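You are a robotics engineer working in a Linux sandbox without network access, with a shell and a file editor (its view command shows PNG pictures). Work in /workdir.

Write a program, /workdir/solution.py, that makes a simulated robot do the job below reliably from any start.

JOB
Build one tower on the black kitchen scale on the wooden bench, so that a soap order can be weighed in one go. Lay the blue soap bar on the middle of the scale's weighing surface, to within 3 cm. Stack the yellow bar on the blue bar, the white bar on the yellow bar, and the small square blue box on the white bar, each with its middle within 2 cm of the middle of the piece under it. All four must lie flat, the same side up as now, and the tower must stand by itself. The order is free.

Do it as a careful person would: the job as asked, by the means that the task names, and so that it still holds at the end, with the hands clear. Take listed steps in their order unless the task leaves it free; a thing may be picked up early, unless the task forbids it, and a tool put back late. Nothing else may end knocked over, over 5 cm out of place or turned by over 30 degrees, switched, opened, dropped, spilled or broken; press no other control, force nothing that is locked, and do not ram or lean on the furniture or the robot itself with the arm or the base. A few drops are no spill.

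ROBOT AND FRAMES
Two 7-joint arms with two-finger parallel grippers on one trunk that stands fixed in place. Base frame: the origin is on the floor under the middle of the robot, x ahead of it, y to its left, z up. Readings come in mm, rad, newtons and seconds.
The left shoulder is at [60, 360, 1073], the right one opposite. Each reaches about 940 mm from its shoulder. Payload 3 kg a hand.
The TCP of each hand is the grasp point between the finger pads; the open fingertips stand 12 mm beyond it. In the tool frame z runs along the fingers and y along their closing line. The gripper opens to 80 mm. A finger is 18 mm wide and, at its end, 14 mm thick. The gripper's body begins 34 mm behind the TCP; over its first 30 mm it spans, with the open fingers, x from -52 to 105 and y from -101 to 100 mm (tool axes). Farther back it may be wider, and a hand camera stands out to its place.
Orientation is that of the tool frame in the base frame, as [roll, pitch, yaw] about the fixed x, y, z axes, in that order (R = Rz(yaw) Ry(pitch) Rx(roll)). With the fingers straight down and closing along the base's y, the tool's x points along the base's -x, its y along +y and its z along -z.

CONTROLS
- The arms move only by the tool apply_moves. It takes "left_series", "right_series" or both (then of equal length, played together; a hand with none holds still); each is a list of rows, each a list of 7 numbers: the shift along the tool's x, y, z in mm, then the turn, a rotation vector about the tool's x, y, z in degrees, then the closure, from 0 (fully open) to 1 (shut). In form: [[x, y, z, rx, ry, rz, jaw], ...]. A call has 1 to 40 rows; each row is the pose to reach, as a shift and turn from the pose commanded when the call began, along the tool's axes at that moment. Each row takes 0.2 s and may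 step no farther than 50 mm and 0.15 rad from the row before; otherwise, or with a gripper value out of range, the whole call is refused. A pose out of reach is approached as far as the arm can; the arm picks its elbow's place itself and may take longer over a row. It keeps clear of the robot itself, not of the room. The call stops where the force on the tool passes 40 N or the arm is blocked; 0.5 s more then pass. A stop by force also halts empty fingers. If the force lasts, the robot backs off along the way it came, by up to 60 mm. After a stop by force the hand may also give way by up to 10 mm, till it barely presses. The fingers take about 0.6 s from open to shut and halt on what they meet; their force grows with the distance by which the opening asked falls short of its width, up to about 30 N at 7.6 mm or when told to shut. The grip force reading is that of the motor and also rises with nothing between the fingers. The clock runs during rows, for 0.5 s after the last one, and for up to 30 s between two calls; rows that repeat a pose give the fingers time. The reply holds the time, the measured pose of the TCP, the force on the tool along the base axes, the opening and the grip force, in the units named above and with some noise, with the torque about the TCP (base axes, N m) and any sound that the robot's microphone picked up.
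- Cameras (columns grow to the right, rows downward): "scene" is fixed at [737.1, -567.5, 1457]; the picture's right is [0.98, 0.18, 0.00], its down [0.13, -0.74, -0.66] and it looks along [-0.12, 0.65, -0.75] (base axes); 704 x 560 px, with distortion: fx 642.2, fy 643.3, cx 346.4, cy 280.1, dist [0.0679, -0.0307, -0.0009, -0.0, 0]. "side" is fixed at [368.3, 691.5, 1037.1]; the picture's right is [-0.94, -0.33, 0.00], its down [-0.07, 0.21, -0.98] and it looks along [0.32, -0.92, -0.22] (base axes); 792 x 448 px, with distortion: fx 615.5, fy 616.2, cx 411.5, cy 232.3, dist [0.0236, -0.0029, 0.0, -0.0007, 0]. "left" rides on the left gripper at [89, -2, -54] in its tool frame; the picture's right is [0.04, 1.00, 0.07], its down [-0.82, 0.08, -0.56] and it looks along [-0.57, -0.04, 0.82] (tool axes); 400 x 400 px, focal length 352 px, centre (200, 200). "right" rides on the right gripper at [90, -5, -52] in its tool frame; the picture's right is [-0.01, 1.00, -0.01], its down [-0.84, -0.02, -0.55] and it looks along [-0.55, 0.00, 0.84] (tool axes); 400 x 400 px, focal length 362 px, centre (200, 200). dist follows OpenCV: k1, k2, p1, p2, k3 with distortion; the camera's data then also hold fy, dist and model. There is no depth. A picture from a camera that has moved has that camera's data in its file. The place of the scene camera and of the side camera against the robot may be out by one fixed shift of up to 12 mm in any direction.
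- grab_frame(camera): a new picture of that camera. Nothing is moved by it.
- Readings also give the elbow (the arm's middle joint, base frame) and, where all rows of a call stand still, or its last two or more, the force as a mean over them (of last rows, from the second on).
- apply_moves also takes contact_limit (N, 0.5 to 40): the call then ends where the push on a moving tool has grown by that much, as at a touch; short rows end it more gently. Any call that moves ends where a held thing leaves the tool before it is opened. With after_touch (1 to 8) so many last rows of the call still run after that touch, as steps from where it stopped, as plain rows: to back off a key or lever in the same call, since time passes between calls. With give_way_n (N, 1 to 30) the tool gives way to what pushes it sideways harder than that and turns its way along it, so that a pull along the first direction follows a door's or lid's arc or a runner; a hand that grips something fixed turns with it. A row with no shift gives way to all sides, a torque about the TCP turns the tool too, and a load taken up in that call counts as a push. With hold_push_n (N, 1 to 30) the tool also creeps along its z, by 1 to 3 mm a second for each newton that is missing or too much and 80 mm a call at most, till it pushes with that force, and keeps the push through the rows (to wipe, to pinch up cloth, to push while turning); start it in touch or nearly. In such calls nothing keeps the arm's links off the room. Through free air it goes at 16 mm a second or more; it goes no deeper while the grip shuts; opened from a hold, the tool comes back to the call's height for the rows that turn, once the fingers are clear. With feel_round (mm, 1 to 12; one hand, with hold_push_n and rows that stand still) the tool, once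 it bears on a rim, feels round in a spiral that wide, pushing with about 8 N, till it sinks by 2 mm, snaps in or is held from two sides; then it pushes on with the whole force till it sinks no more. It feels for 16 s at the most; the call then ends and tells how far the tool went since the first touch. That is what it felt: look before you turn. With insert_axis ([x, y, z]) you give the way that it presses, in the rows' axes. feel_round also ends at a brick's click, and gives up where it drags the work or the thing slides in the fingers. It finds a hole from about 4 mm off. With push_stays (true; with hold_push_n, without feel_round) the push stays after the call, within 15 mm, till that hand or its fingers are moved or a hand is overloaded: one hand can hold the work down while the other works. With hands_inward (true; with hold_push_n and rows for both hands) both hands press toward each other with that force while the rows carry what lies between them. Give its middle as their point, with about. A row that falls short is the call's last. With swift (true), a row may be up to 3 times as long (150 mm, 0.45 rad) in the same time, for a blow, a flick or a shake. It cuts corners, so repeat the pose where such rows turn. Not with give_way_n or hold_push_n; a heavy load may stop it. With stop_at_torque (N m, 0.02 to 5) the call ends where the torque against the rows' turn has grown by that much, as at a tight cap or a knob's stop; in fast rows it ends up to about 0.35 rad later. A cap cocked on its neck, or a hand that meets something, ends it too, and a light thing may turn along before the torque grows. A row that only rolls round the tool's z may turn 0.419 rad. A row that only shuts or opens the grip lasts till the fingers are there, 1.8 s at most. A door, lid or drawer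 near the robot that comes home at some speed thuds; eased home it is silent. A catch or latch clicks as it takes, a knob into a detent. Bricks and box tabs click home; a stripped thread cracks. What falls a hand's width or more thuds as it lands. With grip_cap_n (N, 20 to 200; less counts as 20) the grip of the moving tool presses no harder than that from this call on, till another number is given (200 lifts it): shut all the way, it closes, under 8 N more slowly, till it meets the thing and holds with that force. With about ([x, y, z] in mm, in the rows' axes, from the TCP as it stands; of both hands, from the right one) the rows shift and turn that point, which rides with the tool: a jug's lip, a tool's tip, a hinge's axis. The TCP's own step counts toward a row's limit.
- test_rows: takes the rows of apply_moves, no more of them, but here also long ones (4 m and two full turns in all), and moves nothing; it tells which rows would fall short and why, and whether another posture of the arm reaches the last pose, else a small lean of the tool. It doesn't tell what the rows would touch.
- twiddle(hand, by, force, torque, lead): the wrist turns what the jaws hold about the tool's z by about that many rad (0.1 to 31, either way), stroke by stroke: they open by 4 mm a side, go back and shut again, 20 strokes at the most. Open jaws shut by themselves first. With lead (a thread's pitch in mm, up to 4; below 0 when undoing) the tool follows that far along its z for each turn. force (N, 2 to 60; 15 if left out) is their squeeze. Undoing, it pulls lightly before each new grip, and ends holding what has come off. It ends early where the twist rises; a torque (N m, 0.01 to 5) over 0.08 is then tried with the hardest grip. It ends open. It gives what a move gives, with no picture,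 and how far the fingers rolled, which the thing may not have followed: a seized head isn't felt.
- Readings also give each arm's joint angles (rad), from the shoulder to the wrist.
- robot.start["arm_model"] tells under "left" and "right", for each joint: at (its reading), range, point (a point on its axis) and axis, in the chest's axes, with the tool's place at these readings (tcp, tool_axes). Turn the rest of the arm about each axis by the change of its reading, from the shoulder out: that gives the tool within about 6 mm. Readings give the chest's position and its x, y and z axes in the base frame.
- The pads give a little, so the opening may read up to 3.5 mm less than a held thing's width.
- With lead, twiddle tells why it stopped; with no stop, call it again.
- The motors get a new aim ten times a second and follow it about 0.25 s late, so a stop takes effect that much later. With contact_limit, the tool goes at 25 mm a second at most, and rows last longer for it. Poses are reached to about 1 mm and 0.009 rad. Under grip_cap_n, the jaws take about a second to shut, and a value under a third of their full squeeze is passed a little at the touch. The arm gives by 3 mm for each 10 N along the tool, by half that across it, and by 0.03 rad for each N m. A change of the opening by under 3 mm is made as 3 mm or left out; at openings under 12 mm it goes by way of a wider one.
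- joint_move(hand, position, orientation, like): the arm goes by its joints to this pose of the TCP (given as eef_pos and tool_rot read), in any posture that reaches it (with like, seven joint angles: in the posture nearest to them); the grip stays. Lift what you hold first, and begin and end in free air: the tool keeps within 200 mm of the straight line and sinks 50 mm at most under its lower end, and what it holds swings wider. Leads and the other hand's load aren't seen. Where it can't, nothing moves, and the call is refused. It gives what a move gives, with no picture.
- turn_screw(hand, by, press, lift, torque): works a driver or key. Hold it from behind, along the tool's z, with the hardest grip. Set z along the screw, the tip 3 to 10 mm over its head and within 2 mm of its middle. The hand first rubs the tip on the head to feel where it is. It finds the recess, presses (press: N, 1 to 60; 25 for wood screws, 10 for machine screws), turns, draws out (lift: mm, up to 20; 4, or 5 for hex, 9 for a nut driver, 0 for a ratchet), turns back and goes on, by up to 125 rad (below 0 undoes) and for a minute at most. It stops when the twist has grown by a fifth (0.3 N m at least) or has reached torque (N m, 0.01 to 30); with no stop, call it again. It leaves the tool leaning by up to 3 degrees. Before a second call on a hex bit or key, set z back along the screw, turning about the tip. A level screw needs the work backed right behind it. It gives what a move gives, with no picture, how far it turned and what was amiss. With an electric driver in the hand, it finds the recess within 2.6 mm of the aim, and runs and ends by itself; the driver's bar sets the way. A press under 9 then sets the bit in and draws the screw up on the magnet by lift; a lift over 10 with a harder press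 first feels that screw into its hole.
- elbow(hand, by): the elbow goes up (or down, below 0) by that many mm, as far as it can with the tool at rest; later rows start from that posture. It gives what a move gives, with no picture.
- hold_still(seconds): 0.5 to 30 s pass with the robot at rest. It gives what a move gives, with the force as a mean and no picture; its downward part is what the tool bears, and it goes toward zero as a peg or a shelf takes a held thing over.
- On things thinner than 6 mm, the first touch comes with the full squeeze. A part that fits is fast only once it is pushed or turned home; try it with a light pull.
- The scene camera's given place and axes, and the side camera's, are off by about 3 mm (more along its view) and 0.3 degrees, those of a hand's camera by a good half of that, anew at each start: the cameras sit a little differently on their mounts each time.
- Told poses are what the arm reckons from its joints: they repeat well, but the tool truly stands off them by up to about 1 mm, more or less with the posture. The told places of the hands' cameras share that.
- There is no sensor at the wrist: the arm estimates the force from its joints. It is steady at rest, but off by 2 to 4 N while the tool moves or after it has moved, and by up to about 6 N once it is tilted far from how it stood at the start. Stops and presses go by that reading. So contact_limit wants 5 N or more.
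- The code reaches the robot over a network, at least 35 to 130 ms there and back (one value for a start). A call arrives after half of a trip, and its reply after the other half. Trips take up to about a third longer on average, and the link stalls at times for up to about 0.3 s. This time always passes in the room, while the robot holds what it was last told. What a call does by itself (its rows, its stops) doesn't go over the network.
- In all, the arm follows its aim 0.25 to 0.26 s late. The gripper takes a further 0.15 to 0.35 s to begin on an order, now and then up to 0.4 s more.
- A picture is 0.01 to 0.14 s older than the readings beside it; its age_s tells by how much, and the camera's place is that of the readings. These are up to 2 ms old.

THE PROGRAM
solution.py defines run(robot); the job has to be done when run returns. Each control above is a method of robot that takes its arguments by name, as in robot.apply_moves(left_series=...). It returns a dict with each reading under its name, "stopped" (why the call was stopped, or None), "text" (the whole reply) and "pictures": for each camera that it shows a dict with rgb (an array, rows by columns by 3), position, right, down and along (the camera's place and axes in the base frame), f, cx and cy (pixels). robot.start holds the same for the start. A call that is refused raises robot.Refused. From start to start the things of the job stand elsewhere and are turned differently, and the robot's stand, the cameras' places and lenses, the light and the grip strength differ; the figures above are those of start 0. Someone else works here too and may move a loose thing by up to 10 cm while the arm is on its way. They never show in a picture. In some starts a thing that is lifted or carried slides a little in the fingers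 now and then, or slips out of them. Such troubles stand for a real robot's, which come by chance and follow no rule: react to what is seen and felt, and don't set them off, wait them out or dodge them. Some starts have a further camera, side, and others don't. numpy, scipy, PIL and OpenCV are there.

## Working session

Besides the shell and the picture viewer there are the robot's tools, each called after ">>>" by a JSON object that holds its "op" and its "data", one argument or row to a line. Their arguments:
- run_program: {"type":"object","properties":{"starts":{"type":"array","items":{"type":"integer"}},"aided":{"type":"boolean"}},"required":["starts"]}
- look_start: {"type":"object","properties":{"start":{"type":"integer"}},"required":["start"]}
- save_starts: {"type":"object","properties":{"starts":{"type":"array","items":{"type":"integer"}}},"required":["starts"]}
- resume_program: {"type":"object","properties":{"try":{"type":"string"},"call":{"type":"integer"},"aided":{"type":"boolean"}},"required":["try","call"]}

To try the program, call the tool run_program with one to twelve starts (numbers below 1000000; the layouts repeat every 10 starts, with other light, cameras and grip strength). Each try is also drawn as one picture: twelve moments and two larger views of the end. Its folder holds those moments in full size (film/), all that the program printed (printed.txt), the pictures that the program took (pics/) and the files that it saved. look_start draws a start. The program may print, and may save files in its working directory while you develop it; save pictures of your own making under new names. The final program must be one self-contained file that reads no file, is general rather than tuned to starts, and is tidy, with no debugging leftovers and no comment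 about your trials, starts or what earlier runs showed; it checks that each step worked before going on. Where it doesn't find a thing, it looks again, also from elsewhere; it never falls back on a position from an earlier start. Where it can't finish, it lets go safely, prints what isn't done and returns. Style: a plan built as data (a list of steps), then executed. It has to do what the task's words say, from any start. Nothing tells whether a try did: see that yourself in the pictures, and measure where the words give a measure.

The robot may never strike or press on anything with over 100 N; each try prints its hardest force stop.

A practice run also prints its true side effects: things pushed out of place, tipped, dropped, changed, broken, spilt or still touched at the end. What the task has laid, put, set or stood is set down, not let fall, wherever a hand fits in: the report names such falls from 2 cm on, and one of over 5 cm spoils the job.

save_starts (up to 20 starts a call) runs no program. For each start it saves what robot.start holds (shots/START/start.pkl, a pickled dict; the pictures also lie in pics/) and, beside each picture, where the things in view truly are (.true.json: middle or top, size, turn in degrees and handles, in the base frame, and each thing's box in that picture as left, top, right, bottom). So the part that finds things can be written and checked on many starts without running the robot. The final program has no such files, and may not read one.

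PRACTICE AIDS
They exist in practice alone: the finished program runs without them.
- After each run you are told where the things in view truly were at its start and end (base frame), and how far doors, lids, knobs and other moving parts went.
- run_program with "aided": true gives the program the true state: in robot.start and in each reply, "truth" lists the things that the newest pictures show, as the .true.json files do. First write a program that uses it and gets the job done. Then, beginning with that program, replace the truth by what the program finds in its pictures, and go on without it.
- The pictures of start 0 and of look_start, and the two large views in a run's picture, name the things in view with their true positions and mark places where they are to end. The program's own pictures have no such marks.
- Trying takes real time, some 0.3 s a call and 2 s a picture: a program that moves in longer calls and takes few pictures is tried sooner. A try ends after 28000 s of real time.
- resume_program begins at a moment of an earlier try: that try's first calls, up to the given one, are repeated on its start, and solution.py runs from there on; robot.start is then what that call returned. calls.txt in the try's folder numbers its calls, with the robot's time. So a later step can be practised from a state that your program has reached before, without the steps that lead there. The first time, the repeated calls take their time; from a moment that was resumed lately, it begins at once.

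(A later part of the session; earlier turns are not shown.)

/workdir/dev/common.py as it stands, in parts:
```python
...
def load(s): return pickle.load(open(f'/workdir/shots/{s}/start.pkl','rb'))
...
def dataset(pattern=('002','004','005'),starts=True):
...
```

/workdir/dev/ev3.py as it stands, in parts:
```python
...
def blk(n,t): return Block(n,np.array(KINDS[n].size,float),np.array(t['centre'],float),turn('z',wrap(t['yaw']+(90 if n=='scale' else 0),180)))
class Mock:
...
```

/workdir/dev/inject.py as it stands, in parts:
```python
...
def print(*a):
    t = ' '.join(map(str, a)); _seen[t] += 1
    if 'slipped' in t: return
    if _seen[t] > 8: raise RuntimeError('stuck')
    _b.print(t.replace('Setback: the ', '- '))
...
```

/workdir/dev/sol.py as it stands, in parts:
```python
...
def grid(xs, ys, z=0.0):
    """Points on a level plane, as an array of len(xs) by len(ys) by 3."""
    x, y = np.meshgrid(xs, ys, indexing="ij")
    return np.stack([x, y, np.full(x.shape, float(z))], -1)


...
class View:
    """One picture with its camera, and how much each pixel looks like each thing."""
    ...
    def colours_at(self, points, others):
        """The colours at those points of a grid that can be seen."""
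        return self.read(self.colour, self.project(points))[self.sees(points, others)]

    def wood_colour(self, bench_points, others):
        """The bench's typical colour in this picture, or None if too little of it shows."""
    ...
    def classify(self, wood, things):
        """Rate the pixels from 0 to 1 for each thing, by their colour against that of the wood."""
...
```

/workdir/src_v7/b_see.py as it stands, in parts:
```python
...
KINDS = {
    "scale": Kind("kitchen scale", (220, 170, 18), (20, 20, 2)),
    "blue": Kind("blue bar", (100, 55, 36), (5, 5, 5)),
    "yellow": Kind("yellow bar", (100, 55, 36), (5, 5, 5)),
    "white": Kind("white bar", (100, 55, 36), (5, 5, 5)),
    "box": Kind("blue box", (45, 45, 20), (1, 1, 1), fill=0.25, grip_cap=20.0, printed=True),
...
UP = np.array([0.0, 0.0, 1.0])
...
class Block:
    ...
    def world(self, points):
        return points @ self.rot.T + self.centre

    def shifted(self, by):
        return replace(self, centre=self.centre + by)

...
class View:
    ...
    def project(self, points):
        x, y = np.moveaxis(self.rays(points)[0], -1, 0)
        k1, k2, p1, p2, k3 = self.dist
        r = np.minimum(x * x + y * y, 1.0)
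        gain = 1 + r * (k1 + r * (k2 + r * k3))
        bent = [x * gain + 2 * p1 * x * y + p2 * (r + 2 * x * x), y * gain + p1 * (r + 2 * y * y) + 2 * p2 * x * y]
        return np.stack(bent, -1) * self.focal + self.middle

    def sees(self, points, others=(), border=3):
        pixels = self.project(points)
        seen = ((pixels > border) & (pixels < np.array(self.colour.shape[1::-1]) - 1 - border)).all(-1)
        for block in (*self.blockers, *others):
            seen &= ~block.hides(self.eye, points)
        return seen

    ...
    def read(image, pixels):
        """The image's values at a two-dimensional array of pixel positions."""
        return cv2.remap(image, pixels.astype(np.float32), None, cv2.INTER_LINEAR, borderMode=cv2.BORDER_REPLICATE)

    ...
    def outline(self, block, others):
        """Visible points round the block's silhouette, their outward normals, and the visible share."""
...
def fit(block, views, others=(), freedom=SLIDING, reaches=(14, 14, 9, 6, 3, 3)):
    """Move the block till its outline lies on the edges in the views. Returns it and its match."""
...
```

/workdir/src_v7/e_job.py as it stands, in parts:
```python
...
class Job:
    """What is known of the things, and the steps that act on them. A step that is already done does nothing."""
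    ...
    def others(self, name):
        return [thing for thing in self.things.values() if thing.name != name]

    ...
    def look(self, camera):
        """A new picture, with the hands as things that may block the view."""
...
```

View /workdir/runs/032_start825619/pics/007_scene.png

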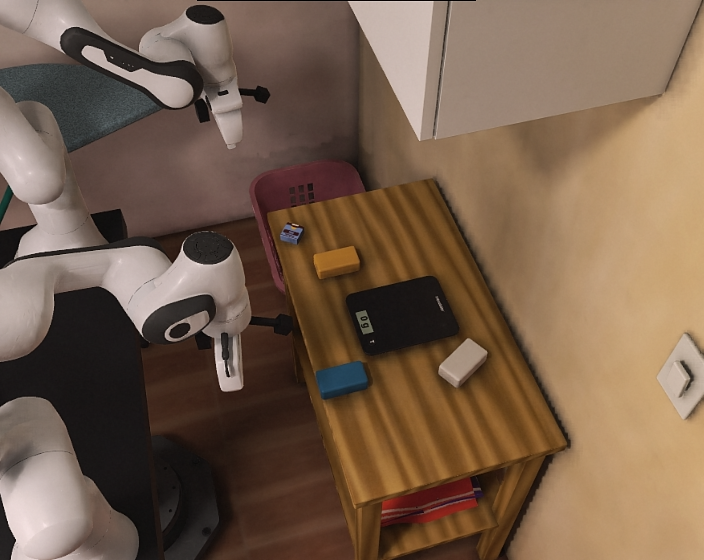

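```bash
cd /workdir && cat dev/common.py dev/r9195.py; sed -n 1,120p dev/ev3.py; cat runs/032_start825619/pics/007_scene.json; head -50 runs/032_start825619/calls.txt
```

```text
import pickle, json, numpy as np, cv2
def load(s): return pickle.load(open(f'/workdir/shots/{s}/start.pkl','rb'))
def truth(s):
    T=json.load(open(f'/workdir/shots/{s}/pics/000_scene.true.json'))['things']
    bars=[t for t in T if t['name']=='laundry soap bar']
    out=dict(zip(['blue','yellow','white'],bars))
    for t in T:
        if t['name']=='laundry blue box': out['box']=t
        if t['name']=='kitchen scale': out['scale']=t
        if t['name']=='kitchen scale pan': out['pan']=t
    return out
def project(c,P):
    d=np.asarray(P,float)-c['position']
    z=d@c['along']; x=d@c['right']/z; y=d@c['down']/z
    if 'dist' in c:
        k1,k2,p1,p2,k3=c['dist']; r=x*x+y*y; g=1+r*(k1+r*(k2+r*k3))
        x,y=x*g+2*p1*x*y+p2*(r+2*x*x), y*g+p1*(r+2*y*y)+2*p2*x*y
    return np.stack([c['f']*x+c['cx'],c.get('fy',c['f'])*y+c['cy']],-1)
import glob
def corners(t,shrink=0):
    s=np.array(t['size'])/2-shrink; a=np.radians(t['yaw']); R=np.array([[np.cos(a),-np.sin(a),0],[np.sin(a),np.cos(a),0],[0,0,1]])
    return np.array([[i,j,k] for i in(-1,1) for j in(-1,1) for k in(-1,1)])*s@R.T+t['centre']
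def dataset(pattern=('002','004','005'),starts=True):
    out=[]
    if starts:
      for p in sorted(glob.glob('/workdir/shots/*'),key=lambda p:int(p.split('/')[-1])):
        s=int(p.split('/')[-1]); d=load(s); t=truth(s)
        if 'scale' not in t: t['scale']=dict(centre=[t['pan']['top'][0]-18*np.cos(np.radians(t['pan']['yaw']+90)),t['pan']['top'][1]-18*np.sin(np.radians(t['pan']['yaw']+90)),t['pan']['top'][2]-9],size=[170,220,18],yaw=t['pan']['yaw'],foot_top_z=[t['pan']['top'][2]-18,t['pan']['top'][2]])
        for c in d['pictures']: out.append(dict(run=f's{s}',tag='start',cam=c,pic=d['pictures'][c],W=t,state=d))
    for p in sorted(glob.glob('/workdir/runs/*/log.pkl')):
        if p.split('/')[-2][:3] not in pattern: continue
        for tag,c,r in pickle.load(open(p,'rb')):
            if 'all' not in r: continue
            t=r['all']
            if 'scale' not in t: t['scale']=dict(centre=[t['pan']['top'][0]-18*np.cos(np.radians(t['pan']['yaw']+90)),t['pan']['top'][1]-18*np.sin(np.radians(t['pan']['yaw']+90)),t['pan']['top'][2]-9],size=[170,220,18],yaw=t['pan']['yaw'],foot_top_z=[t['pan']['top'][2]-18,t['pan']['top'][2]])
            out.append(dict(run=p.split('/')[-2],tag=tag,cam=c,pic=r['pictures'][c],W=t,state=r['state']))
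    return out
def tmask(pic,t,shrink=0):
    m=np.zeros(pic['rgb'].shape[:2],np.uint8); C=corners(t,shrink)
    if ((C-pic['position'])@pic['along']).min()<5: return m>0
    cv2.fillConvexPoly(m,cv2.convexHull(project(pic,C).astype(np.int32)),1); return m>0
import json,glob,pickle,numpy as np,cv2
from replay import *
def pic(p):
    d=json.load(open(p[:-4]+'.json')); d['rgb']=cv2.imread(p)[...,::-1].copy(); return d
P=[p for p in sorted(glob.glob('/workdir/runs/023_start9195/pics/*.png')) if '/000_' not in p]
r=Replay('024_start9195',25); k=0
for i in range(1,26):
    if r.L[i][0]=='grab_frame':
        c=r.L[i][1]['camera']; assert c in P[k]; r.L[i][2]['pictures'][c]=pic(P[k]); k+=1
j=sol.Job(r)
try:
    for s in sol.PLAN: s.action(j,*s.arguments)
except sol.Setback as e: print(r.i,e)
for t in j.things.values(): print(show(t),t.size)
j.body.state=r.L[17][2]
class M:
    Refused=Exception
    def grab_frame(s,camera): return {'pictures':{camera:pic('/workdir/runs/023_start9195/pics/037_scene.png')}}
j.robot=M(); j.park=lambda:None
v=j.look('scene')
for n,t in j.things.items(): print(n,show(j.follow(t,v,j.others(n))),v.match(t,j.others(n)), sol.fit(t,[v],j.others(n),reaches=(7,5,3,3))[1])
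print(show(j.find('blue',v)[0]),j.find('blue',v)[1])
scale=j.things['scale']; rot=sol.turn('z',sol.wrap(scale.yaw,180))
spots=scale.centre+sol.grid((-120,-40),(-250,-180,180,250),-9)@rot.T
patch=sol.grid(np.arange(-65,66,5),np.arange(-55,56,5))@rot.T
for s in spots.reshape(-1,3): print(np.round(s),v.read(v.maps['wood'],v.project(s+patch)).mean())
im=pic('/workdir/runs/023_start9195/pics/037_scene.png')['rgb'][...,::-1].copy()
for s in spots.reshape(-1,3): cv2.polylines(im,[cv2.convexHull(v.project((s+patch).reshape(-1,3)).astype(np.int32))],True,(0,255,0),1)
cv2.imwrite('z.png',np.hstack([im,cv2.cvtColor((v.maps['wood']*255).astype(np.uint8),cv2.COLOR_GRAY2BGR)]))
from common import *
import time,sys
from sol import *
np.set_printoptions(precision=2,suppress=True,linewidth=170)
def blk(n,t): return Block(n,np.array(KINDS[n].size,float),np.array(t['centre'],float),turn('z',wrap(t['yaw']+(90 if n=='scale' else 0),180)))
class Mock:
    class Refused(Exception): pass
    def __init__(s,start): s.start=start
    def grab_frame(s,camera): return {'pictures':{camera:s.pic}}
def draw(pic,v,blocks,name,text):
    im=pic['rgb'][...,::-1].copy(); m=cv2.cvtColor((v.maps[name]*255).astype(np.uint8),cv2.COLOR_GRAY2BGR)
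    for b,c in blocks:
        for p in v.project(v.outline(b,())[0]): cv2.circle(im,tuple(np.round(p).astype(int)),1,c,-1)
    if im.shape[1]>400:
        c=np.clip(v.project(blocks[0][0].centre).astype(int),100,[604,460]); im,m=[a[c[1]-100:c[1]+100,c[0]-100:c[0]+100] for a in(im,m)]
    im=np.hstack([cv2.resize(a,(250,250)) for a in(im,m)]); cv2.putText(im,text,(3,12),0,.45,(0,255,0)); return im
def sheet(ims,n=4,f='z.png'):
    while len(ims)%n: ims.append(ims[0]*0)
    cv2.imwrite('/workdir/dev/'+f,np.vstack([np.hstack(ims[i:i+n]) for i in range(0,len(ims),n)]))
if __name__=='__main__':
  E=[];t0=time.time()
  for d in dataset():
    if d['cam']!='scene' or d['tag'] not in('start','park'): continue
    m=Mock(load(0)); m.pic=d['pic']; j=Job(m); j.body.state=d['state']; v=j.look('scene'); j.find_missing(v)
    B={n:blk(n,d['W'][n]) for n in KINDS}
    if 'scale' not in j.things: print(d['run'],'no scale'); continue
    sh=B['scale'].centre-j.things['scale'].centre
    e=[np.linalg.norm(j.things[n].centre+sh-B[n].centre) if n in j.things else 999 for n in list(KINDS)[1:]]
    E.append([*sh,*e])
    if max(e)>9 or np.abs(sh).max()>22 or abs(wrap(j.things['scale'].yaw-B['scale'].yaw))>3: print(d['run'],sh,np.array(e),wrap(j.things['scale'].yaw-B['scale'].yaw))
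  print(len(E),np.percentile(E,[0,50,90,100],axis=0),time.time()-t0)
{"position": [379.2, -919.9, 2119.6], "right": [0.9655, -0.2604, 0.0], "down": [-0.2056, -0.7622, -0.6138], "along": [0.1598, 0.5926, -0.7895], "f": 745.1, "cx": 349.9, "cy": 283.8, "fy": 745.6, "dist": [0.0297, -0.0109, -0.0005, 0.0005, 0], "model": "radial", "age_s": 0.03}1 2.4 s apply_moves
2 8.0 s joint_move
3 10.2 s apply_moves
4 15.1 s joint_move
5 15.2 s grab_frame
6 20.2 s joint_move
7 24.2 s apply_moves
8 24.3 s grab_frame
9 27.6 s apply_moves
10 29.5 s joint_move
11 30.7 s joint_move
12 34.2 s apply_moves
13 34.3 s grab_frame
14 37.9 s apply_moves
15 39.9 s joint_move
16 41.9 s joint_move
17 45.1 s apply_moves
18 45.2 s grab_frame
19 48.6 s apply_moves
20 51.4 s joint_move
21 53.3 s joint_move
22 56.5 s apply_moves
23 56.6 s grab_frame
24 59.1 s apply_moves
25 61.0 s joint_move
26 62.2 s joint_move
27 64.8 s apply_moves
28 64.9 s grab_frame
29 67.2 s apply_moves
30 68.3 s joint_move
31 70.3 s joint_move
32 72.9 s apply_moves
33 73.0 s grab_frame
34 75.5 s apply_moves
35 77.4 s joint_move
36 77.6 s grab_frame
37 80.1 s joint_move
38 84.0 s apply_moves
39 84.1 s grab_frame
40 87.9 s apply_moves
41 90.6 s joint_move
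42 91.7 s joint_move
43 95.2 s apply_moves
44 95.4 s grab_frame
45 98.3 s apply_moves
46 99.5 s joint_move
47 101.5 s joint_move
48 104.7 s apply_moves
49 104.8 s grab_frame
50 107.6 s apply_moves
```

```bash
cd /workdir/dev && cat > y1.py <<'E'
import json,glob,numpy as np,cv2
from sol import *
np.set_printoptions(precision=2,suppress=True,linewidth=170)
def pic(p):
    d=json.load(open(p[:-4]+'.json')); d['rgb']=cv2.imread(p)[...,::-1].copy(); return d
ims=[]
for n in '007_scene 011_right 018_right 025_left 032_right 038_right 045_left'.split():
    p=pic(f'/workdir/runs/032_start825619/pics/{n}.png'); v=View(p)
    pts=grid(740+np.arange(-170,171,8),0+np.arange(-330,331,8),755)
    w=v.wood_colour(pts,[]); v.classify(w,[])
    y=v.colours_at(grid(640+np.arange(-15,16,3),156+np.arange(-10,11,3),791),[])
    print(n,'wood',w,'yellow',np.median(y,0) if len(y) else None)
    im=p['rgb'][...,::-1]; m=cv2.cvtColor((v.maps['yellow']*255).astype(np.uint8),cv2.COLOR_GRAY2BGR)
    if im.shape[1]>400: im,m=[a[170:420,250:500] for a in (im,m)]
    ims.append(np.vstack([cv2.resize(a,(230,230)) for a in (im,m)]))
cv2.imwrite('z.png',np.hstack(ims))
E
python y1.py
```

```text
007_scene wood [ -0.35  -0.6  106.9 ] yellow [ -0.39  -0.84 157.93]
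011_right wood [ -0.32  -0.69 110.09] yellow None
018_right wood [ -0.31  -0.66 124.15] yellow None
025_left wood [ -0.33  -0.65 127.19] yellow [ -0.29  -0.62 178.94]
032_right wood [ -0.31  -0.68 105.08] yellow None
038_right wood [ -0.31  -0.68 139.93] yellow None
045_left wood [ -0.33  -0.66 115.33] yellow [ -0.32  -0.78 164.31]
```

View /workdir/dev/z.png

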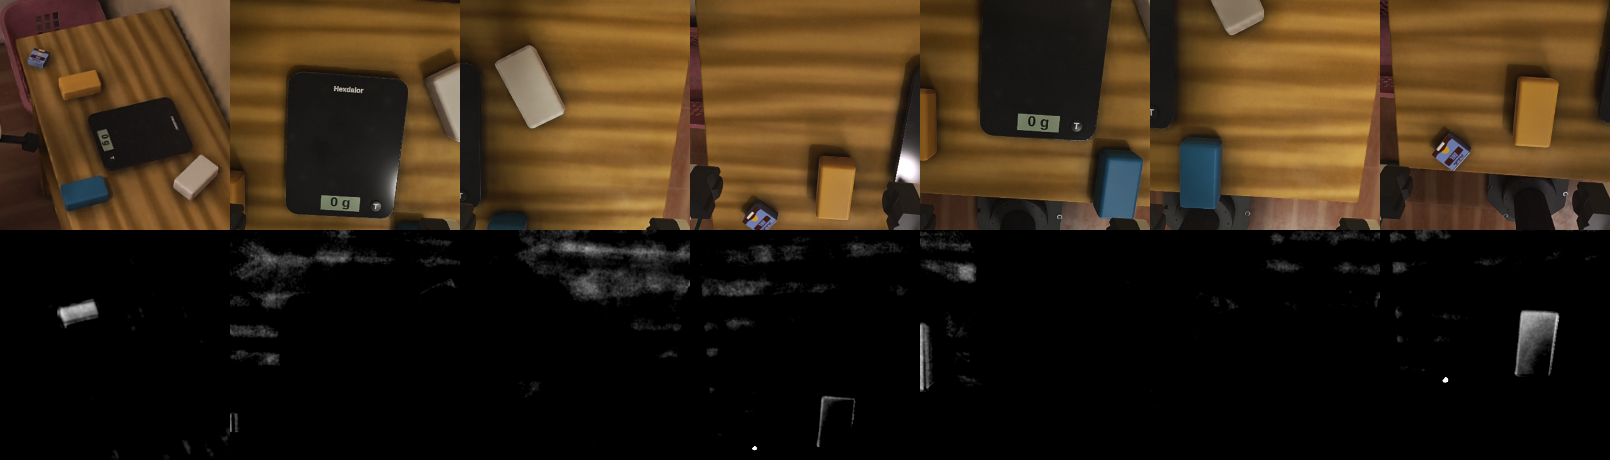

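```bash
cd /workdir/dev && cat > y2.py <<'E'
from ev3 import *
rows=[]
for d in dataset(pattern=()):
    if d['cam']=='side': continue
    B={n:blk(n,d['W'][n]) for n in KINDS if n in d['W']}
    if len(B)<5: continue
    m=Mock(load(0)); m.pic=d['pic']; j=Job(m); j.body.state=d['state']; j.things=dict(B); j.bench=j.bench.shifted((B['scale'].foot-j.bench.top)*UP)
    try: v=j.look(d['cam'])
    except Setback: continue
    for n,b in B.items():
        o=j.others(n); pts,_,share=v.outline(b,o)
        if share<0.8: continue
        top=b.world(grid(np.linspace(-.3,.3,11),np.linspace(-.2,.2,7),.5)*b.size)
        c=v.colours_at(top,o)
        if len(c)<30: continue
        c=np.median(c,0); w=v.wood
        f,mt=fit(b,[v],o,reaches=(14,9,6,3,3))
        pts=v.outline(f,o)[0]
        inner=f.centre+(pts-f.centre)*np.array([.9,.7,.45])[:,None,None]
        fill=v.read(v.telling[n],v.project(inner))[v.sees(inner,o)].mean()
        rows.append((n,d['run'],d['cam'],c[0]-w[0],c[1]-w[1],c[2]/w[2],fill,mt,*w))
pickle.dump(rows,open('y2.pkl','wb'))
for n in KINDS:
  for cam in(('scene',),('left','right')):
    R=[r for r in rows if r[0]==n and r[2] in cam]
    if not R: continue
    A=np.array([r[3:] for r in R]); print(n,cam,len(R)); print(np.percentile(A,[0,5,50,100],axis=0)[:,:5])
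    for r in sorted(R,key=lambda r:r[6])[:(8 if n=='yellow' else 2)]: print('   ',r[1],r[2],np.array(r[3:]))
E
time python y2.py
```

```text
scale ('scene',) 109
[[0.19 0.2  0.15 0.98 0.48]
 [0.2  0.27 0.15 1.   0.71]
 [0.28 0.48 0.2  1.   0.9 ]
 [0.43 1.01 0.37 1.   1.  ]]
    s28 scene [ 0.25  0.2   0.37  0.98  0.91 -0.33 -0.35 91.47]
    s103 scene [  0.26   0.28   0.23   0.99   0.95  -0.27  -0.37 117.78]
scale ('left', 'right') 6
[[0.19 0.17 0.25 1.   0.8 ]
 [0.2  0.19 0.25 1.   0.81]
 [0.24 0.41 0.28 1.   0.9 ]
 [0.3  0.7  0.35 1.   0.93]]
    s48 left [  0.28   0.66   0.25   1.     0.93  -0.39  -0.82 150.95]
    s18 left [  0.3    0.7    0.25   1.     0.85  -0.37  -0.89 148.29]
blue ('scene',) 109
[[0.62 0.52 0.5  0.77 0.91]
 [0.75 0.67 0.63 0.85 0.97]
 [0.93 0.89 1.01 1.   1.  ]
 [1.38 1.47 1.7  1.   1.  ]]
    s64 scene [  0.84   1.     0.72   0.77   0.91  -0.41  -0.59 134.04]
    s84 scene [  1.     0.91   1.02   0.8    1.    -0.45  -0.53 146.39]
blue ('left', 'right') 97
[[0.64 0.56 0.5  0.95 0.88]
 [0.7  0.67 0.61 0.98 0.98]
 [0.91 0.91 0.94 1.   1.  ]
 [1.28 1.32 1.54 1.   1.  ]]
    s71 right [  0.95   0.83   0.57   0.95   0.95  -0.48  -0.6  154.53]
    s76 right [  0.74   0.85   0.59   0.95   0.93  -0.4   -0.55 132.11]
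yellow ('scene',) 110
[[-0.12 -2.18  1.04  0.65  0.66]
 [-0.01 -1.96  1.17  0.85  0.9 ]
 [ 0.12 -1.07  1.41  1.    1.  ]
 [ 0.32 -0.41  1.95  1.    1.  ]]
    s46 scene [  0.13  -0.46   1.19   0.65   0.66  -0.35  -0.77 173.07]
    s18 scene [  0.11  -0.41   1.37   0.79   0.88  -0.37  -0.85 145.06]
    s101 scene [  0.19  -0.49   1.59   0.83   0.97  -0.33  -0.82 104.08]
    s56 scene [  0.21  -0.6    1.43   0.83   0.98  -0.46  -0.47 130.44]
    s48 scene [  0.15  -0.75   1.3    0.84   0.93  -0.48  -0.78 177.  ]
    s99 scene [  0.18  -0.45   1.14   0.84   0.93  -0.37  -0.62 144.4 ]
    s66 scene [  0.1   -0.45   1.25   0.87   0.98  -0.3   -0.68 150.69]
    s72 scene [ 0.11 -0.75  1.53  0.87  0.95 -0.21 -0.54 90.26]
yellow ('left', 'right') 98
[[-0.12 -2.25  1.02  0.79  0.48]
 [-0.02 -1.99  1.19  0.93  0.88]
 [ 0.11 -1.2   1.44  1.    1.  ]
 [ 0.33 -0.28  1.9   1.    1.  ]]
    s99 left [  0.12  -0.28   1.18   0.79   0.88  -0.4   -0.67 121.3 ]
    s78 left [  0.01  -0.58   1.29   0.86   0.86  -0.38  -0.85 140.7 ]
    s33 left [ -0.07  -0.69   1.76   0.88   0.93  -0.38  -0.64 111.34]
    s45 left [-0.05 -0.71  1.9   0.9   0.94 -0.3  -0.54 96.05]
    s65 left [ 0.08 -1.24  1.68  0.92  0.9  -0.33 -0.83 93.99]
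    s37 left [  0.09  -0.58   1.19   0.93   0.73  -0.25  -0.84 129.65]
    s77 left [  0.18  -0.75   1.38   0.94   0.99  -0.35  -0.56 117.33]
    s0 left [  0.06  -0.96   1.53   0.94   0.76  -0.27  -0.6  130.93]
white ('scene',) 113
[[0.15 0.13 0.86 0.7  0.81]
 [0.2  0.19 1.08 0.79 0.94]
 [0.29 0.38 1.48 0.97 1.  ]
 [0.45 0.93 2.03 1.   1.  ]]
    s69 scene [  0.23   0.22   1.09   0.7    0.81  -0.29  -0.26 177.95]
    s41 scene [  0.29   0.14   1.17   0.73   1.    -0.52  -0.38 148.34]
white ('left', 'right') 98
[[0.15 0.11 0.93 0.86 0.8 ]
 [0.2  0.17 1.06 0.93 0.92]
 [0.28 0.34 1.42 0.99 1.  ]
 [0.4  0.68 1.9  1.   1.  ]]
    s63 right [  0.3    0.15   1.56   0.86   0.88  -0.33  -0.32 118.13]
    s22 right [  0.29   0.2    1.23   0.86   0.91  -0.32  -0.42 141.24]
box ('scene',) 101
[[0.12 0.21 0.58 0.17 0.44]
 [0.21 0.32 0.7  0.38 0.64]
 [0.32 0.66 1.02 0.58 0.91]
 [0.45 1.13 1.7  0.88 1.  ]]
    s69 scene [  0.26   0.29   1.26   0.17   0.44  -0.29  -0.26 177.95]
    s84 scene [  0.38   0.49   1.46   0.23   0.67  -0.45  -0.53 146.39]
box ('left', 'right') 93
[[0.22 0.49 0.85 0.54 0.82]
 [0.29 0.54 0.89 0.6  0.9 ]
 [0.39 0.78 1.12 0.72 1.  ]
 [0.57 1.09 1.64 0.83 1.  ]]
    s64 left [  0.32   0.83   0.98   0.54   1.    -0.42  -0.62 159.8 ]
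    s62 left [  0.41   0.52   0.95   0.56   0.98  -0.4   -0.38 117.59]
real	0m27.069s
user	0m26.654s
sys	0m0.572s
```

>>> {"op": "save_starts", "data": {
  "starts": [825619,500009,500019,500029,500039,500049,500059,500069,500079,500089,500000,500001,500002,500003,500004,500005,500006,500007,500008,500010]
}}

```text
shots/825619: start.pkl, pics/000_scene.true.json, pics/000_right.true.json, pics/000_left.true.json, pics/000_side.true.json
shots/500009: start.pkl, pics/000_scene.true.json, pics/000_right.true.json, pics/000_left.true.json, pics/000_side.true.json
shots/500019: start.pkl, pics/000_scene.true.json, pics/000_right.true.json, pics/000_left.true.json, pics/000_side.true.json
shots/500029: start.pkl, pics/000_scene.true.json, pics/000_right.true.json, pics/000_left.true.json, pics/000_side.true.json
shots/500039: start.pkl, pics/000_scene.true.json, pics/000_right.true.json, pics/000_left.true.json, pics/000_side.true.json
shots/500049: start.pkl, pics/000_scene.true.json, pics/000_right.true.json, pics/000_left.true.json, pics/000_side.true.json
shots/500059: start.pkl, pics/000_scene.true.json, pics/000_right.true.json, pics/000_left.true.json, pics/000_side.true.json
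shots/500069: start.pkl, pics/000_scene.true.json, pics/000_right.true.json, pics/000_left.true.json, pics/000_side.true.json
shots/500079: start.pkl, pics/000_scene.true.json, pics/000_right.true.json, pics/000_left.true.json, pics/000_side.true.json
shots/500089: start.pkl, pics/000_scene.true.json, pics/000_right.true.json, pics/000_left.true.json, pics/000_side.true.json
shots/500000: start.pkl, pics/000_scene.true.json, pics/000_right.true.json, pics/000_left.true.json, pics/000_side.true.json
shots/500001: start.pkl, pics/000_scene.true.json, pics/000_right.true.json, pics/000_left.true.json, pics/000_side.true.json
shots/500002: start.pkl, pics/000_scene.true.json, pics/000_right.true.json, pics/000_left.true.json, pics/000_side.true.json
shots/500003: start.pkl, pics/000_scene.true.json, pics/000_right.true.json, pics/000_left.true.json, pics/000_side.true.json
shots/500004: start.pkl, pics/000_scene.true.json, pics/000_right.true.json, pics/000_left.true.json, pics/000_side.true.json
shots/500005: start.pkl, pics/000_scene.true.json, pics/000_right.true.json, pics/000_left.true.json, pics/000_side.true.json
shots/500006: start.pkl, pics/000_scene.true.json, pics/000_right.true.json, pics/000_left.true.json, pics/000_side.true.json
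shots/500007: start.pkl, pics/000_scene.true.json, pics/000_right.true.json, pics/000_left.true.json, pics/000_side.true.json
shots/500008: start.pkl, pics/000_scene.true.json, pics/000_right.true.json, pics/000_left.true.json, pics/000_side.true.json
shots/500010: start.pkl, pics/000_scene.true.json, pics/000_right.true.json, pics/000_left.true.json, pics/000_side.true.json
```

>>> {"op": "save_starts", "data": {
  "starts": [800,801,802,803,804,805,806,807,808,809,810,811,812,813,814,815,816,817,818,819]
}}

```text
shots/800: start.pkl, pics/000_scene.true.json, pics/000_right.true.json, pics/000_left.true.json, pics/000_side.true.json
shots/801: start.pkl, pics/000_scene.true.json, pics/000_right.true.json, pics/000_left.true.json, pics/000_side.true.json
shots/802: start.pkl, pics/000_scene.true.json, pics/000_right.true.json, pics/000_left.true.json, pics/000_side.true.json
shots/803: start.pkl, pics/000_scene.true.json, pics/000_right.true.json, pics/000_left.true.json, pics/000_side.true.json
shots/804: start.pkl, pics/000_scene.true.json, pics/000_right.true.json, pics/000_left.true.json, pics/000_side.true.json
shots/805: start.pkl, pics/000_scene.true.json, pics/000_right.true.json, pics/000_left.true.json, pics/000_side.true.json
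shots/806: start.pkl, pics/000_scene.true.json, pics/000_right.true.json, pics/000_left.true.json, pics/000_side.true.json
shots/807: start.pkl, pics/000_scene.true.json, pics/000_right.true.json, pics/000_left.true.json, pics/000_side.true.json
shots/808: start.pkl, pics/000_scene.true.json, pics/000_right.true.json, pics/000_left.true.json, pics/000_side.true.json
shots/809: start.pkl, pics/000_scene.true.json, pics/000_right.true.json, pics/000_left.true.json, pics/000_side.true.json
shots/810: start.pkl, pics/000_scene.true.json, pics/000_right.true.json, pics/000_left.true.json, pics/000_side.true.json
shots/811: start.pkl, pics/000_scene.true.json, pics/000_right.true.json, pics/000_left.true.json, pics/000_side.true.json
shots/812: start.pkl, pics/000_scene.true.json, pics/000_right.true.json, pics/000_left.true.json, pics/000_side.true.json
shots/813: start.pkl, pics/000_scene.true.json, pics/000_right.true.json, pics/000_left.true.json, pics/000_side.true.json
shots/814: start.pkl, pics/000_scene.true.json, pics/000_right.true.json, pics/000_left.true.json, pics/000_side.true.json
shots/815: start.pkl, pics/000_scene.true.json, pics/000_right.true.json, pics/000_left.true.json, pics/000_side.true.json
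shots/816: start.pkl, pics/000_scene.true.json, pics/000_right.true.json, pics/000_left.true.json, pics/000_side.true.json
shots/817: start.pkl, pics/000_scene.true.json, pics/000_right.true.json, pics/000_left.true.json, pics/000_side.true.json
shots/818: start.pkl, pics/000_scene.true.json, pics/000_right.true.json, pics/000_left.true.json, pics/000_side.true.json
shots/819: start.pkl, pics/000_scene.true.json, pics/000_right.true.json, pics/000_left.true.json, pics/000_side.true.json
```

>>> {"op": "save_starts", "data": {
  "starts": [820,821,822,823,824,825,826,827,828,829,830,831,832,833,834,835,836,837,838,839]
}}

```text
shots/820: start.pkl, pics/000_scene.true.json, pics/000_right.true.json, pics/000_left.true.json, pics/000_side.true.json
shots/821: start.pkl, pics/000_scene.true.json, pics/000_right.true.json, pics/000_left.true.json, pics/000_side.true.json
shots/822: start.pkl, pics/000_scene.true.json, pics/000_right.true.json, pics/000_left.true.json, pics/000_side.true.json
shots/823: start.pkl, pics/000_scene.true.json, pics/000_right.true.json, pics/000_left.true.json, pics/000_side.true.json
shots/824: start.pkl, pics/000_scene.true.json, pics/000_right.true.json, pics/000_left.true.json, pics/000_side.true.json
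shots/825: start.pkl, pics/000_scene.true.json, pics/000_right.true.json, pics/000_left.true.json, pics/000_side.true.json
shots/826: start.pkl, pics/000_scene.true.json, pics/000_right.true.json, pics/000_left.true.json, pics/000_side.true.json
shots/827: start.pkl, pics/000_scene.true.json, pics/000_right.true.json, pics/000_left.true.json, pics/000_side.true.json
shots/828: start.pkl, pics/000_scene.true.json, pics/000_right.true.json, pics/000_left.true.json, pics/000_side.true.json
shots/829: start.pkl, pics/000_scene.true.json, pics/000_right.true.json, pics/000_left.true.json, pics/000_side.true.json
shots/830: start.pkl, pics/000_scene.true.json, pics/000_right.true.json, pics/000_left.true.json, pics/000_side.true.json
shots/831: start.pkl, pics/000_scene.true.json, pics/000_right.true.json, pics/000_left.true.json, pics/000_side.true.json
shots/832: start.pkl, pics/000_scene.true.json, pics/000_right.true.json, pics/000_left.true.json, pics/000_side.true.json
shots/833: start.pkl, pics/000_scene.true.json, pics/000_right.true.json, pics/000_left.true.json, pics/000_side.true.json
shots/834: start.pkl, pics/000_scene.true.json, pics/000_right.true.json, pics/000_left.true.json, pics/000_side.true.json
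shots/835: start.pkl, pics/000_scene.true.json, pics/000_right.true.json, pics/000_left.true.json, pics/000_side.true.json
shots/836: start.pkl, pics/000_scene.true.json, pics/000_right.true.json, pics/000_left.true.json, pics/000_side.true.json
shots/837: start.pkl, pics/000_scene.true.json, pics/000_right.true.json, pics/000_left.true.json, pics/000_side.true.json
shots/838: start.pkl, pics/000_scene.true.json, pics/000_right.true.json, pics/000_left.true.json, pics/000_side.true.json
shots/839: start.pkl, pics/000_scene.true.json, pics/000_right.true.json, pics/000_left.true.json, pics/000_side.true.json
```

>>> {"op": "save_starts", "data": {
  "starts": [840,841,842,843,844,845,846,847,848,849,850,851,852,853,854,855,856,857,858,859]
}}

```text
shots/840: start.pkl, pics/000_scene.true.json, pics/000_right.true.json, pics/000_left.true.json, pics/000_side.true.json
shots/841: start.pkl, pics/000_scene.true.json, pics/000_right.true.json, pics/000_left.true.json, pics/000_side.true.json
shots/842: start.pkl, pics/000_scene.true.json, pics/000_right.true.json, pics/000_left.true.json, pics/000_side.true.json
shots/843: start.pkl, pics/000_scene.true.json, pics/000_right.true.json, pics/000_left.true.json, pics/000_side.true.json
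shots/844: start.pkl, pics/000_scene.true.json, pics/000_right.true.json, pics/000_left.true.json, pics/000_side.true.json
shots/845: start.pkl, pics/000_scene.true.json, pics/000_right.true.json, pics/000_left.true.json, pics/000_side.true.json
shots/846: start.pkl, pics/000_scene.true.json, pics/000_right.true.json, pics/000_left.true.json, pics/000_side.true.json
shots/847: start.pkl, pics/000_scene.true.json, pics/000_right.true.json, pics/000_left.true.json, pics/000_side.true.json
shots/848: start.pkl, pics/000_scene.true.json, pics/000_right.true.json, pics/000_left.true.json, pics/000_side.true.json
shots/849: start.pkl, pics/000_scene.true.json, pics/000_right.true.json, pics/000_left.true.json, pics/000_side.true.json
shots/850: start.pkl, pics/000_scene.true.json, pics/000_right.true.json, pics/000_left.true.json, pics/000_side.true.json
shots/851: start.pkl, pics/000_scene.true.json, pics/000_right.true.json, pics/000_left.true.json, pics/000_side.true.json
shots/852: start.pkl, pics/000_scene.true.json, pics/000_right.true.json, pics/000_left.true.json, pics/000_side.true.json
shots/853: start.pkl, pics/000_scene.true.json, pics/000_right.true.json, pics/000_left.true.json, pics/000_side.true.json
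shots/854: start.pkl, pics/000_scene.true.json, pics/000_right.true.json, pics/000_left.true.json, pics/000_side.true.json
shots/855: start.pkl, pics/000_scene.true.json, pics/000_right.true.json, pics/000_left.true.json, pics/000_side.true.json
shots/856: start.pkl, pics/000_scene.true.json, pics/000_right.true.json, pics/000_left.true.json, pics/000_side.true.json
shots/857: start.pkl, pics/000_scene.true.json, pics/000_right.true.json, pics/000_left.true.json, pics/000_side.true.json
shots/858: start.pkl, pics/000_scene.true.json, pics/000_right.true.json, pics/000_left.true.json, pics/000_side.true.json
shots/859: start.pkl, pics/000_scene.true.json, pics/000_right.true.json, pics/000_left.true.json, pics/000_side.true.json
```

>>> {"op": "save_starts", "data": {
  "starts": [860,861,862,863,864,865,866,867,868,869,870,871,872,873,874,875,876,877,878,879]
}}

```text
shots/860: start.pkl, pics/000_scene.true.json, pics/000_right.true.json, pics/000_left.true.json, pics/000_side.true.json
shots/861: start.pkl, pics/000_scene.true.json, pics/000_right.true.json, pics/000_left.true.json, pics/000_side.true.json
shots/862: start.pkl, pics/000_scene.true.json, pics/000_right.true.json, pics/000_left.true.json, pics/000_side.true.json
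shots/863: start.pkl, pics/000_scene.true.json, pics/000_right.true.json, pics/000_left.true.json, pics/000_side.true.json
shots/864: start.pkl, pics/000_scene.true.json, pics/000_right.true.json, pics/000_left.true.json, pics/000_side.true.json
shots/865: start.pkl, pics/000_scene.true.json, pics/000_right.true.json, pics/000_left.true.json, pics/000_side.true.json
shots/866: start.pkl, pics/000_scene.true.json, pics/000_right.true.json, pics/000_left.true.json, pics/000_side.true.json
shots/867: start.pkl, pics/000_scene.true.json, pics/000_right.true.json, pics/000_left.true.json, pics/000_side.true.json
shots/868: start.pkl, pics/000_scene.true.json, pics/000_right.true.json, pics/000_left.true.json, pics/000_side.true.json
shots/869: start.pkl, pics/000_scene.true.json, pics/000_right.true.json, pics/000_left.true.json, pics/000_side.true.json
shots/870: start.pkl, pics/000_scene.true.json, pics/000_right.true.json, pics/000_left.true.json, pics/000_side.true.json
shots/871: start.pkl, pics/000_scene.true.json, pics/000_right.true.json, pics/000_left.true.json, pics/000_side.true.json
shots/872: start.pkl, pics/000_scene.true.json, pics/000_right.true.json, pics/000_left.true.json, pics/000_side.true.json
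shots/873: start.pkl, pics/000_scene.true.json, pics/000_right.true.json, pics/000_left.true.json, pics/000_side.true.json
shots/874: start.pkl, pics/000_scene.true.json, pics/000_right.true.json, pics/000_left.true.json, pics/000_side.true.json
shots/875: start.pkl, pics/000_scene.true.json, pics/000_right.true.json, pics/000_left.true.json, pics/000_side.true.json
shots/876: start.pkl, pics/000_scene.true.json, pics/000_right.true.json, pics/000_left.true.json, pics/000_side.true.json
shots/877: start.pkl, pics/000_scene.true.json, pics/000_right.true.json, pics/000_left.true.json, pics/000_side.true.json
shots/878: start.pkl, pics/000_scene.true.json, pics/000_right.true.json, pics/000_left.true.json, pics/000_side.true.json
shots/879: start.pkl, pics/000_scene.true.json, pics/000_right.true.json, pics/000_left.true.json, pics/000_side.true.json
```

>>> {"op": "save_starts", "data": {
  "starts": [880,881,882,883,884,885,886,887,888,889,890,891,892,893,894,895,896,897,898,899]
}}

```text
shots/880: start.pkl, pics/000_scene.true.json, pics/000_right.true.json, pics/000_left.true.json, pics/000_side.true.json
shots/881: start.pkl, pics/000_scene.true.json, pics/000_right.true.json, pics/000_left.true.json, pics/000_side.true.json
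shots/882: start.pkl, pics/000_scene.true.json, pics/000_right.true.json, pics/000_left.true.json, pics/000_side.true.json
shots/883: start.pkl, pics/000_scene.true.json, pics/000_right.true.json, pics/000_left.true.json, pics/000_side.true.json
shots/884: start.pkl, pics/000_scene.true.json, pics/000_right.true.json, pics/000_left.true.json, pics/000_side.true.json
shots/885: start.pkl, pics/000_scene.true.json, pics/000_right.true.json, pics/000_left.true.json, pics/000_side.true.json
shots/886: start.pkl, pics/000_scene.true.json, pics/000_right.true.json, pics/000_left.true.json, pics/000_side.true.json
shots/887: start.pkl, pics/000_scene.true.json, pics/000_right.true.json, pics/000_left.true.json, pics/000_side.true.json
shots/888: start.pkl, pics/000_scene.true.json, pics/000_right.true.json, pics/000_left.true.json, pics/000_side.true.json
shots/889: start.pkl, pics/000_scene.true.json, pics/000_right.true.json, pics/000_left.true.json, pics/000_side.true.json
shots/890: start.pkl, pics/000_scene.true.json, pics/000_right.true.json, pics/000_left.true.json, pics/000_side.true.json
shots/891: start.pkl, pics/000_scene.true.json, pics/000_right.true.json, pics/000_left.true.json, pics/000_side.true.json
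shots/892: start.pkl, pics/000_scene.true.json, pics/000_right.true.json, pics/000_left.true.json, pics/000_side.true.json
shots/893: start.pkl, pics/000_scene.true.json, pics/000_right.true.json, pics/000_left.true.json, pics/000_side.true.json
shots/894: start.pkl, pics/000_scene.true.json, pics/000_right.true.json, pics/000_left.true.json, pics/000_side.true.json
shots/895: start.pkl, pics/000_scene.true.json, pics/000_right.true.json, pics/000_left.true.json, pics/000_side.true.json
shots/896: start.pkl, pics/000_scene.true.json, pics/000_right.true.json, pics/000_left.true.json, pics/000_side.true.json
shots/897: start.pkl, pics/000_scene.true.json, pics/000_right.true.json, pics/000_left.true.json, pics/000_side.true.json
shots/898: start.pkl, pics/000_scene.true.json, pics/000_right.true.json, pics/000_left.true.json, pics/000_side.true.json
shots/899: start.pkl, pics/000_scene.true.json, pics/000_right.true.json, pics/000_left.true.json, pics/000_side.true.json
```

>>> {"op": "save_starts", "data": {
  "starts": [900,901,902,903,904,905,906,907,908,909,910,911,912,913,914,915,916,917,918,919]
}}

```text
shots/900: start.pkl, pics/000_scene.true.json, pics/000_right.true.json, pics/000_left.true.json, pics/000_side.true.json
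shots/901: start.pkl, pics/000_scene.true.json, pics/000_right.true.json, pics/000_left.true.json, pics/000_side.true.json
shots/902: start.pkl, pics/000_scene.true.json, pics/000_right.true.json, pics/000_left.true.json, pics/000_side.true.json
shots/903: start.pkl, pics/000_scene.true.json, pics/000_right.true.json, pics/000_left.true.json, pics/000_side.true.json
shots/904: start.pkl, pics/000_scene.true.json, pics/000_right.true.json, pics/000_left.true.json, pics/000_side.true.json
shots/905: start.pkl, pics/000_scene.true.json, pics/000_right.true.json, pics/000_left.true.json, pics/000_side.true.json
shots/906: start.pkl, pics/000_scene.true.json, pics/000_right.true.json, pics/000_left.true.json, pics/000_side.true.json
shots/907: start.pkl, pics/000_scene.true.json, pics/000_right.true.json, pics/000_left.true.json, pics/000_side.true.json
shots/908: start.pkl, pics/000_scene.true.json, pics/000_right.true.json, pics/000_left.true.json, pics/000_side.true.json
shots/909: start.pkl, pics/000_scene.true.json, pics/000_right.true.json, pics/000_left.true.json, pics/000_side.true.json
shots/910: start.pkl, pics/000_scene.true.json, pics/000_right.true.json, pics/000_left.true.json, pics/000_side.true.json
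shots/911: start.pkl, pics/000_scene.true.json, pics/000_right.true.json, pics/000_left.true.json, pics/000_side.true.json
shots/912: start.pkl, pics/000_scene.true.json, pics/000_right.true.json, pics/000_left.true.json, pics/000_side.true.json
shots/913: start.pkl, pics/000_scene.true.json, pics/000_right.true.json, pics/000_left.true.json, pics/000_side.true.json
shots/914: start.pkl, pics/000_scene.true.json, pics/000_right.true.json, pics/000_left.true.json, pics/000_side.true.json
shots/915: start.pkl, pics/000_scene.true.json, pics/000_right.true.json, pics/000_left.true.json, pics/000_side.true.json
shots/916: start.pkl, pics/000_scene.true.json, pics/000_right.true.json, pics/000_left.true.json, pics/000_side.true.json
shots/917: start.pkl, pics/000_scene.true.json, pics/000_right.true.json, pics/000_left.true.json, pics/000_side.true.json
shots/918: start.pkl, pics/000_scene.true.json, pics/000_right.true.json, pics/000_left.true.json, pics/000_side.true.json
shots/919: start.pkl, pics/000_scene.true.json, pics/000_right.true.json, pics/000_left.true.json, pics/000_side.true.json
```

>>> {"op": "save_starts", "data": {
  "starts": [920,921,922,923,924,925,926,927,928,929,930,931,932,933,934,935,936,937,938,939]
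}}

```text
shots/920: start.pkl, pics/000_scene.true.json, pics/000_right.true.json, pics/000_left.true.json, pics/000_side.true.json
shots/921: start.pkl, pics/000_scene.true.json, pics/000_right.true.json, pics/000_left.true.json, pics/000_side.true.json
shots/922: start.pkl, pics/000_scene.true.json, pics/000_right.true.json, pics/000_left.true.json, pics/000_side.true.json
shots/923: start.pkl, pics/000_scene.true.json, pics/000_right.true.json, pics/000_left.true.json, pics/000_side.true.json
shots/924: start.pkl, pics/000_scene.true.json, pics/000_right.true.json, pics/000_left.true.json, pics/000_side.true.json
shots/925: start.pkl, pics/000_scene.true.json, pics/000_right.true.json, pics/000_left.true.json, pics/000_side.true.json
shots/926: start.pkl, pics/000_scene.true.json, pics/000_right.true.json, pics/000_left.true.json, pics/000_side.true.json
shots/927: start.pkl, pics/000_scene.true.json, pics/000_right.true.json, pics/000_left.true.json, pics/000_side.true.json
shots/928: start.pkl, pics/000_scene.true.json, pics/000_right.true.json, pics/000_left.true.json, pics/000_side.true.json
shots/929: start.pkl, pics/000_scene.true.json, pics/000_right.true.json, pics/000_left.true.json, pics/000_side.true.json
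shots/930: start.pkl, pics/000_scene.true.json, pics/000_right.true.json, pics/000_left.true.json, pics/000_side.true.json
shots/931: start.pkl, pics/000_scene.true.json, pics/000_right.true.json, pics/000_left.true.json, pics/000_side.true.json
shots/932: start.pkl, pics/000_scene.true.json, pics/000_right.true.json, pics/000_left.true.json, pics/000_side.true.json
shots/933: start.pkl, pics/000_scene.true.json, pics/000_right.true.json, pics/000_left.true.json, pics/000_side.true.json
shots/934: start.pkl, pics/000_scene.true.json, pics/000_right.true.json, pics/000_left.true.json, pics/000_side.true.json
shots/935: start.pkl, pics/000_scene.true.json, pics/000_right.true.json, pics/000_left.true.json, pics/000_side.true.json
shots/936: start.pkl, pics/000_scene.true.json, pics/000_right.true.json, pics/000_left.true.json, pics/000_side.true.json
shots/937: start.pkl, pics/000_scene.true.json, pics/000_right.true.json, pics/000_left.true.json, pics/000_side.true.json
shots/938: start.pkl, pics/000_scene.true.json, pics/000_right.true.json, pics/000_left.true.json, pics/000_side.true.json
shots/939: start.pkl, pics/000_scene.true.json, pics/000_right.true.json, pics/000_left.true.json, pics/000_side.true.json
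```

>>> {"op": "save_starts", "data": {
  "starts": [940,941,942,943,944,945,946,947,948,949,950,951,952,953,954,955,956,957,958,959]
}}

```text
shots/940: start.pkl, pics/000_scene.true.json, pics/000_right.true.json, pics/000_left.true.json, pics/000_side.true.json
shots/941: start.pkl, pics/000_scene.true.json, pics/000_right.true.json, pics/000_left.true.json, pics/000_side.true.json
shots/942: start.pkl, pics/000_scene.true.json, pics/000_right.true.json, pics/000_left.true.json, pics/000_side.true.json
shots/943: start.pkl, pics/000_scene.true.json, pics/000_right.true.json, pics/000_left.true.json, pics/000_side.true.json
shots/944: start.pkl, pics/000_scene.true.json, pics/000_right.true.json, pics/000_left.true.json, pics/000_side.true.json
shots/945: start.pkl, pics/000_scene.true.json, pics/000_right.true.json, pics/000_left.true.json, pics/000_side.true.json
shots/946: start.pkl, pics/000_scene.true.json, pics/000_right.true.json, pics/000_left.true.json, pics/000_side.true.json
shots/947: start.pkl, pics/000_scene.true.json, pics/000_right.true.json, pics/000_left.true.json, pics/000_side.true.json
shots/948: start.pkl, pics/000_scene.true.json, pics/000_right.true.json, pics/000_left.true.json, pics/000_side.true.json
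shots/949: start.pkl, pics/000_scene.true.json, pics/000_right.true.json, pics/000_left.true.json, pics/000_side.true.json
shots/950: start.pkl, pics/000_scene.true.json, pics/000_right.true.json, pics/000_left.true.json, pics/000_side.true.json
shots/951: start.pkl, pics/000_scene.true.json, pics/000_right.true.json, pics/000_left.true.json, pics/000_side.true.json
shots/952: start.pkl, pics/000_scene.true.json, pics/000_right.true.json, pics/000_left.true.json, pics/000_side.true.json
shots/953: start.pkl, pics/000_scene.true.json, pics/000_right.true.json, pics/000_left.true.json, pics/000_side.true.json
shots/954: start.pkl, pics/000_scene.true.json, pics/000_right.true.json, pics/000_left.true.json, pics/000_side.true.json
shots/955: start.pkl, pics/000_scene.true.json, pics/000_right.true.json, pics/000_left.true.json, pics/000_side.true.json
shots/956: start.pkl, pics/000_scene.true.json, pics/000_right.true.json, pics/000_left.true.json, pics/000_side.true.json
shots/957: start.pkl, pics/000_scene.true.json, pics/000_right.true.json, pics/000_left.true.json, pics/000_side.true.json
shots/958: start.pkl, pics/000_scene.true.json, pics/000_right.true.json, pics/000_left.true.json, pics/000_side.true.json
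shots/959: start.pkl, pics/000_scene.true.json, pics/000_right.true.json, pics/000_left.true.json, pics/000_side.true.json
```

>>> {"op": "save_starts", "data": {
  "starts": [960,961,962,963,964,965,966,967,968,969,970,971,972,973,974,975,976,977,978,979]
}}

```text
shots/960: start.pkl, pics/000_scene.true.json, pics/000_right.true.json, pics/000_left.true.json, pics/000_side.true.json
shots/961: start.pkl, pics/000_scene.true.json, pics/000_right.true.json, pics/000_left.true.json, pics/000_side.true.json
shots/962: start.pkl, pics/000_scene.true.json, pics/000_right.true.json, pics/000_left.true.json, pics/000_side.true.json
shots/963: start.pkl, pics/000_scene.true.json, pics/000_right.true.json, pics/000_left.true.json, pics/000_side.true.json
shots/964: start.pkl, pics/000_scene.true.json, pics/000_right.true.json, pics/000_left.true.json, pics/000_side.true.json
shots/965: start.pkl, pics/000_scene.true.json, pics/000_right.true.json, pics/000_left.true.json, pics/000_side.true.json
shots/966: start.pkl, pics/000_scene.true.json, pics/000_right.true.json, pics/000_left.true.json, pics/000_side.true.json
shots/967: start.pkl, pics/000_scene.true.json, pics/000_right.true.json, pics/000_left.true.json, pics/000_side.true.json
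shots/968: start.pkl, pics/000_scene.true.json, pics/000_right.true.json, pics/000_left.true.json, pics/000_side.true.json
shots/969: start.pkl, pics/000_scene.true.json, pics/000_right.true.json, pics/000_left.true.json, pics/000_side.true.json
shots/970: start.pkl, pics/000_scene.true.json, pics/000_right.true.json, pics/000_left.true.json, pics/000_side.true.json
shots/971: start.pkl, pics/000_scene.true.json, pics/000_right.true.json, pics/000_left.true.json, pics/000_side.true.json
shots/972: start.pkl, pics/000_scene.true.json, pics/000_right.true.json, pics/000_left.true.json, pics/000_side.true.json
shots/973: start.pkl, pics/000_scene.true.json, pics/000_right.true.json, pics/000_left.true.json, pics/000_side.true.json
shots/974: start.pkl, pics/000_scene.true.json, pics/000_right.true.json, pics/000_left.true.json, pics/000_side.true.json
shots/975: start.pkl, pics/000_scene.true.json, pics/000_right.true.json, pics/000_left.true.json, pics/000_side.true.json
shots/976: start.pkl, pics/000_scene.true.json, pics/000_right.true.json, pics/000_left.true.json, pics/000_side.true.json
shots/977: start.pkl, pics/000_scene.true.json, pics/000_right.true.json, pics/000_left.true.json, pics/000_side.true.json
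shots/978: start.pkl, pics/000_scene.true.json, pics/000_right.true.json, pics/000_left.true.json, pics/000_side.true.json
shots/979: start.pkl, pics/000_scene.true.json, pics/000_right.true.json, pics/000_left.true.json, pics/000_side.true.json
```

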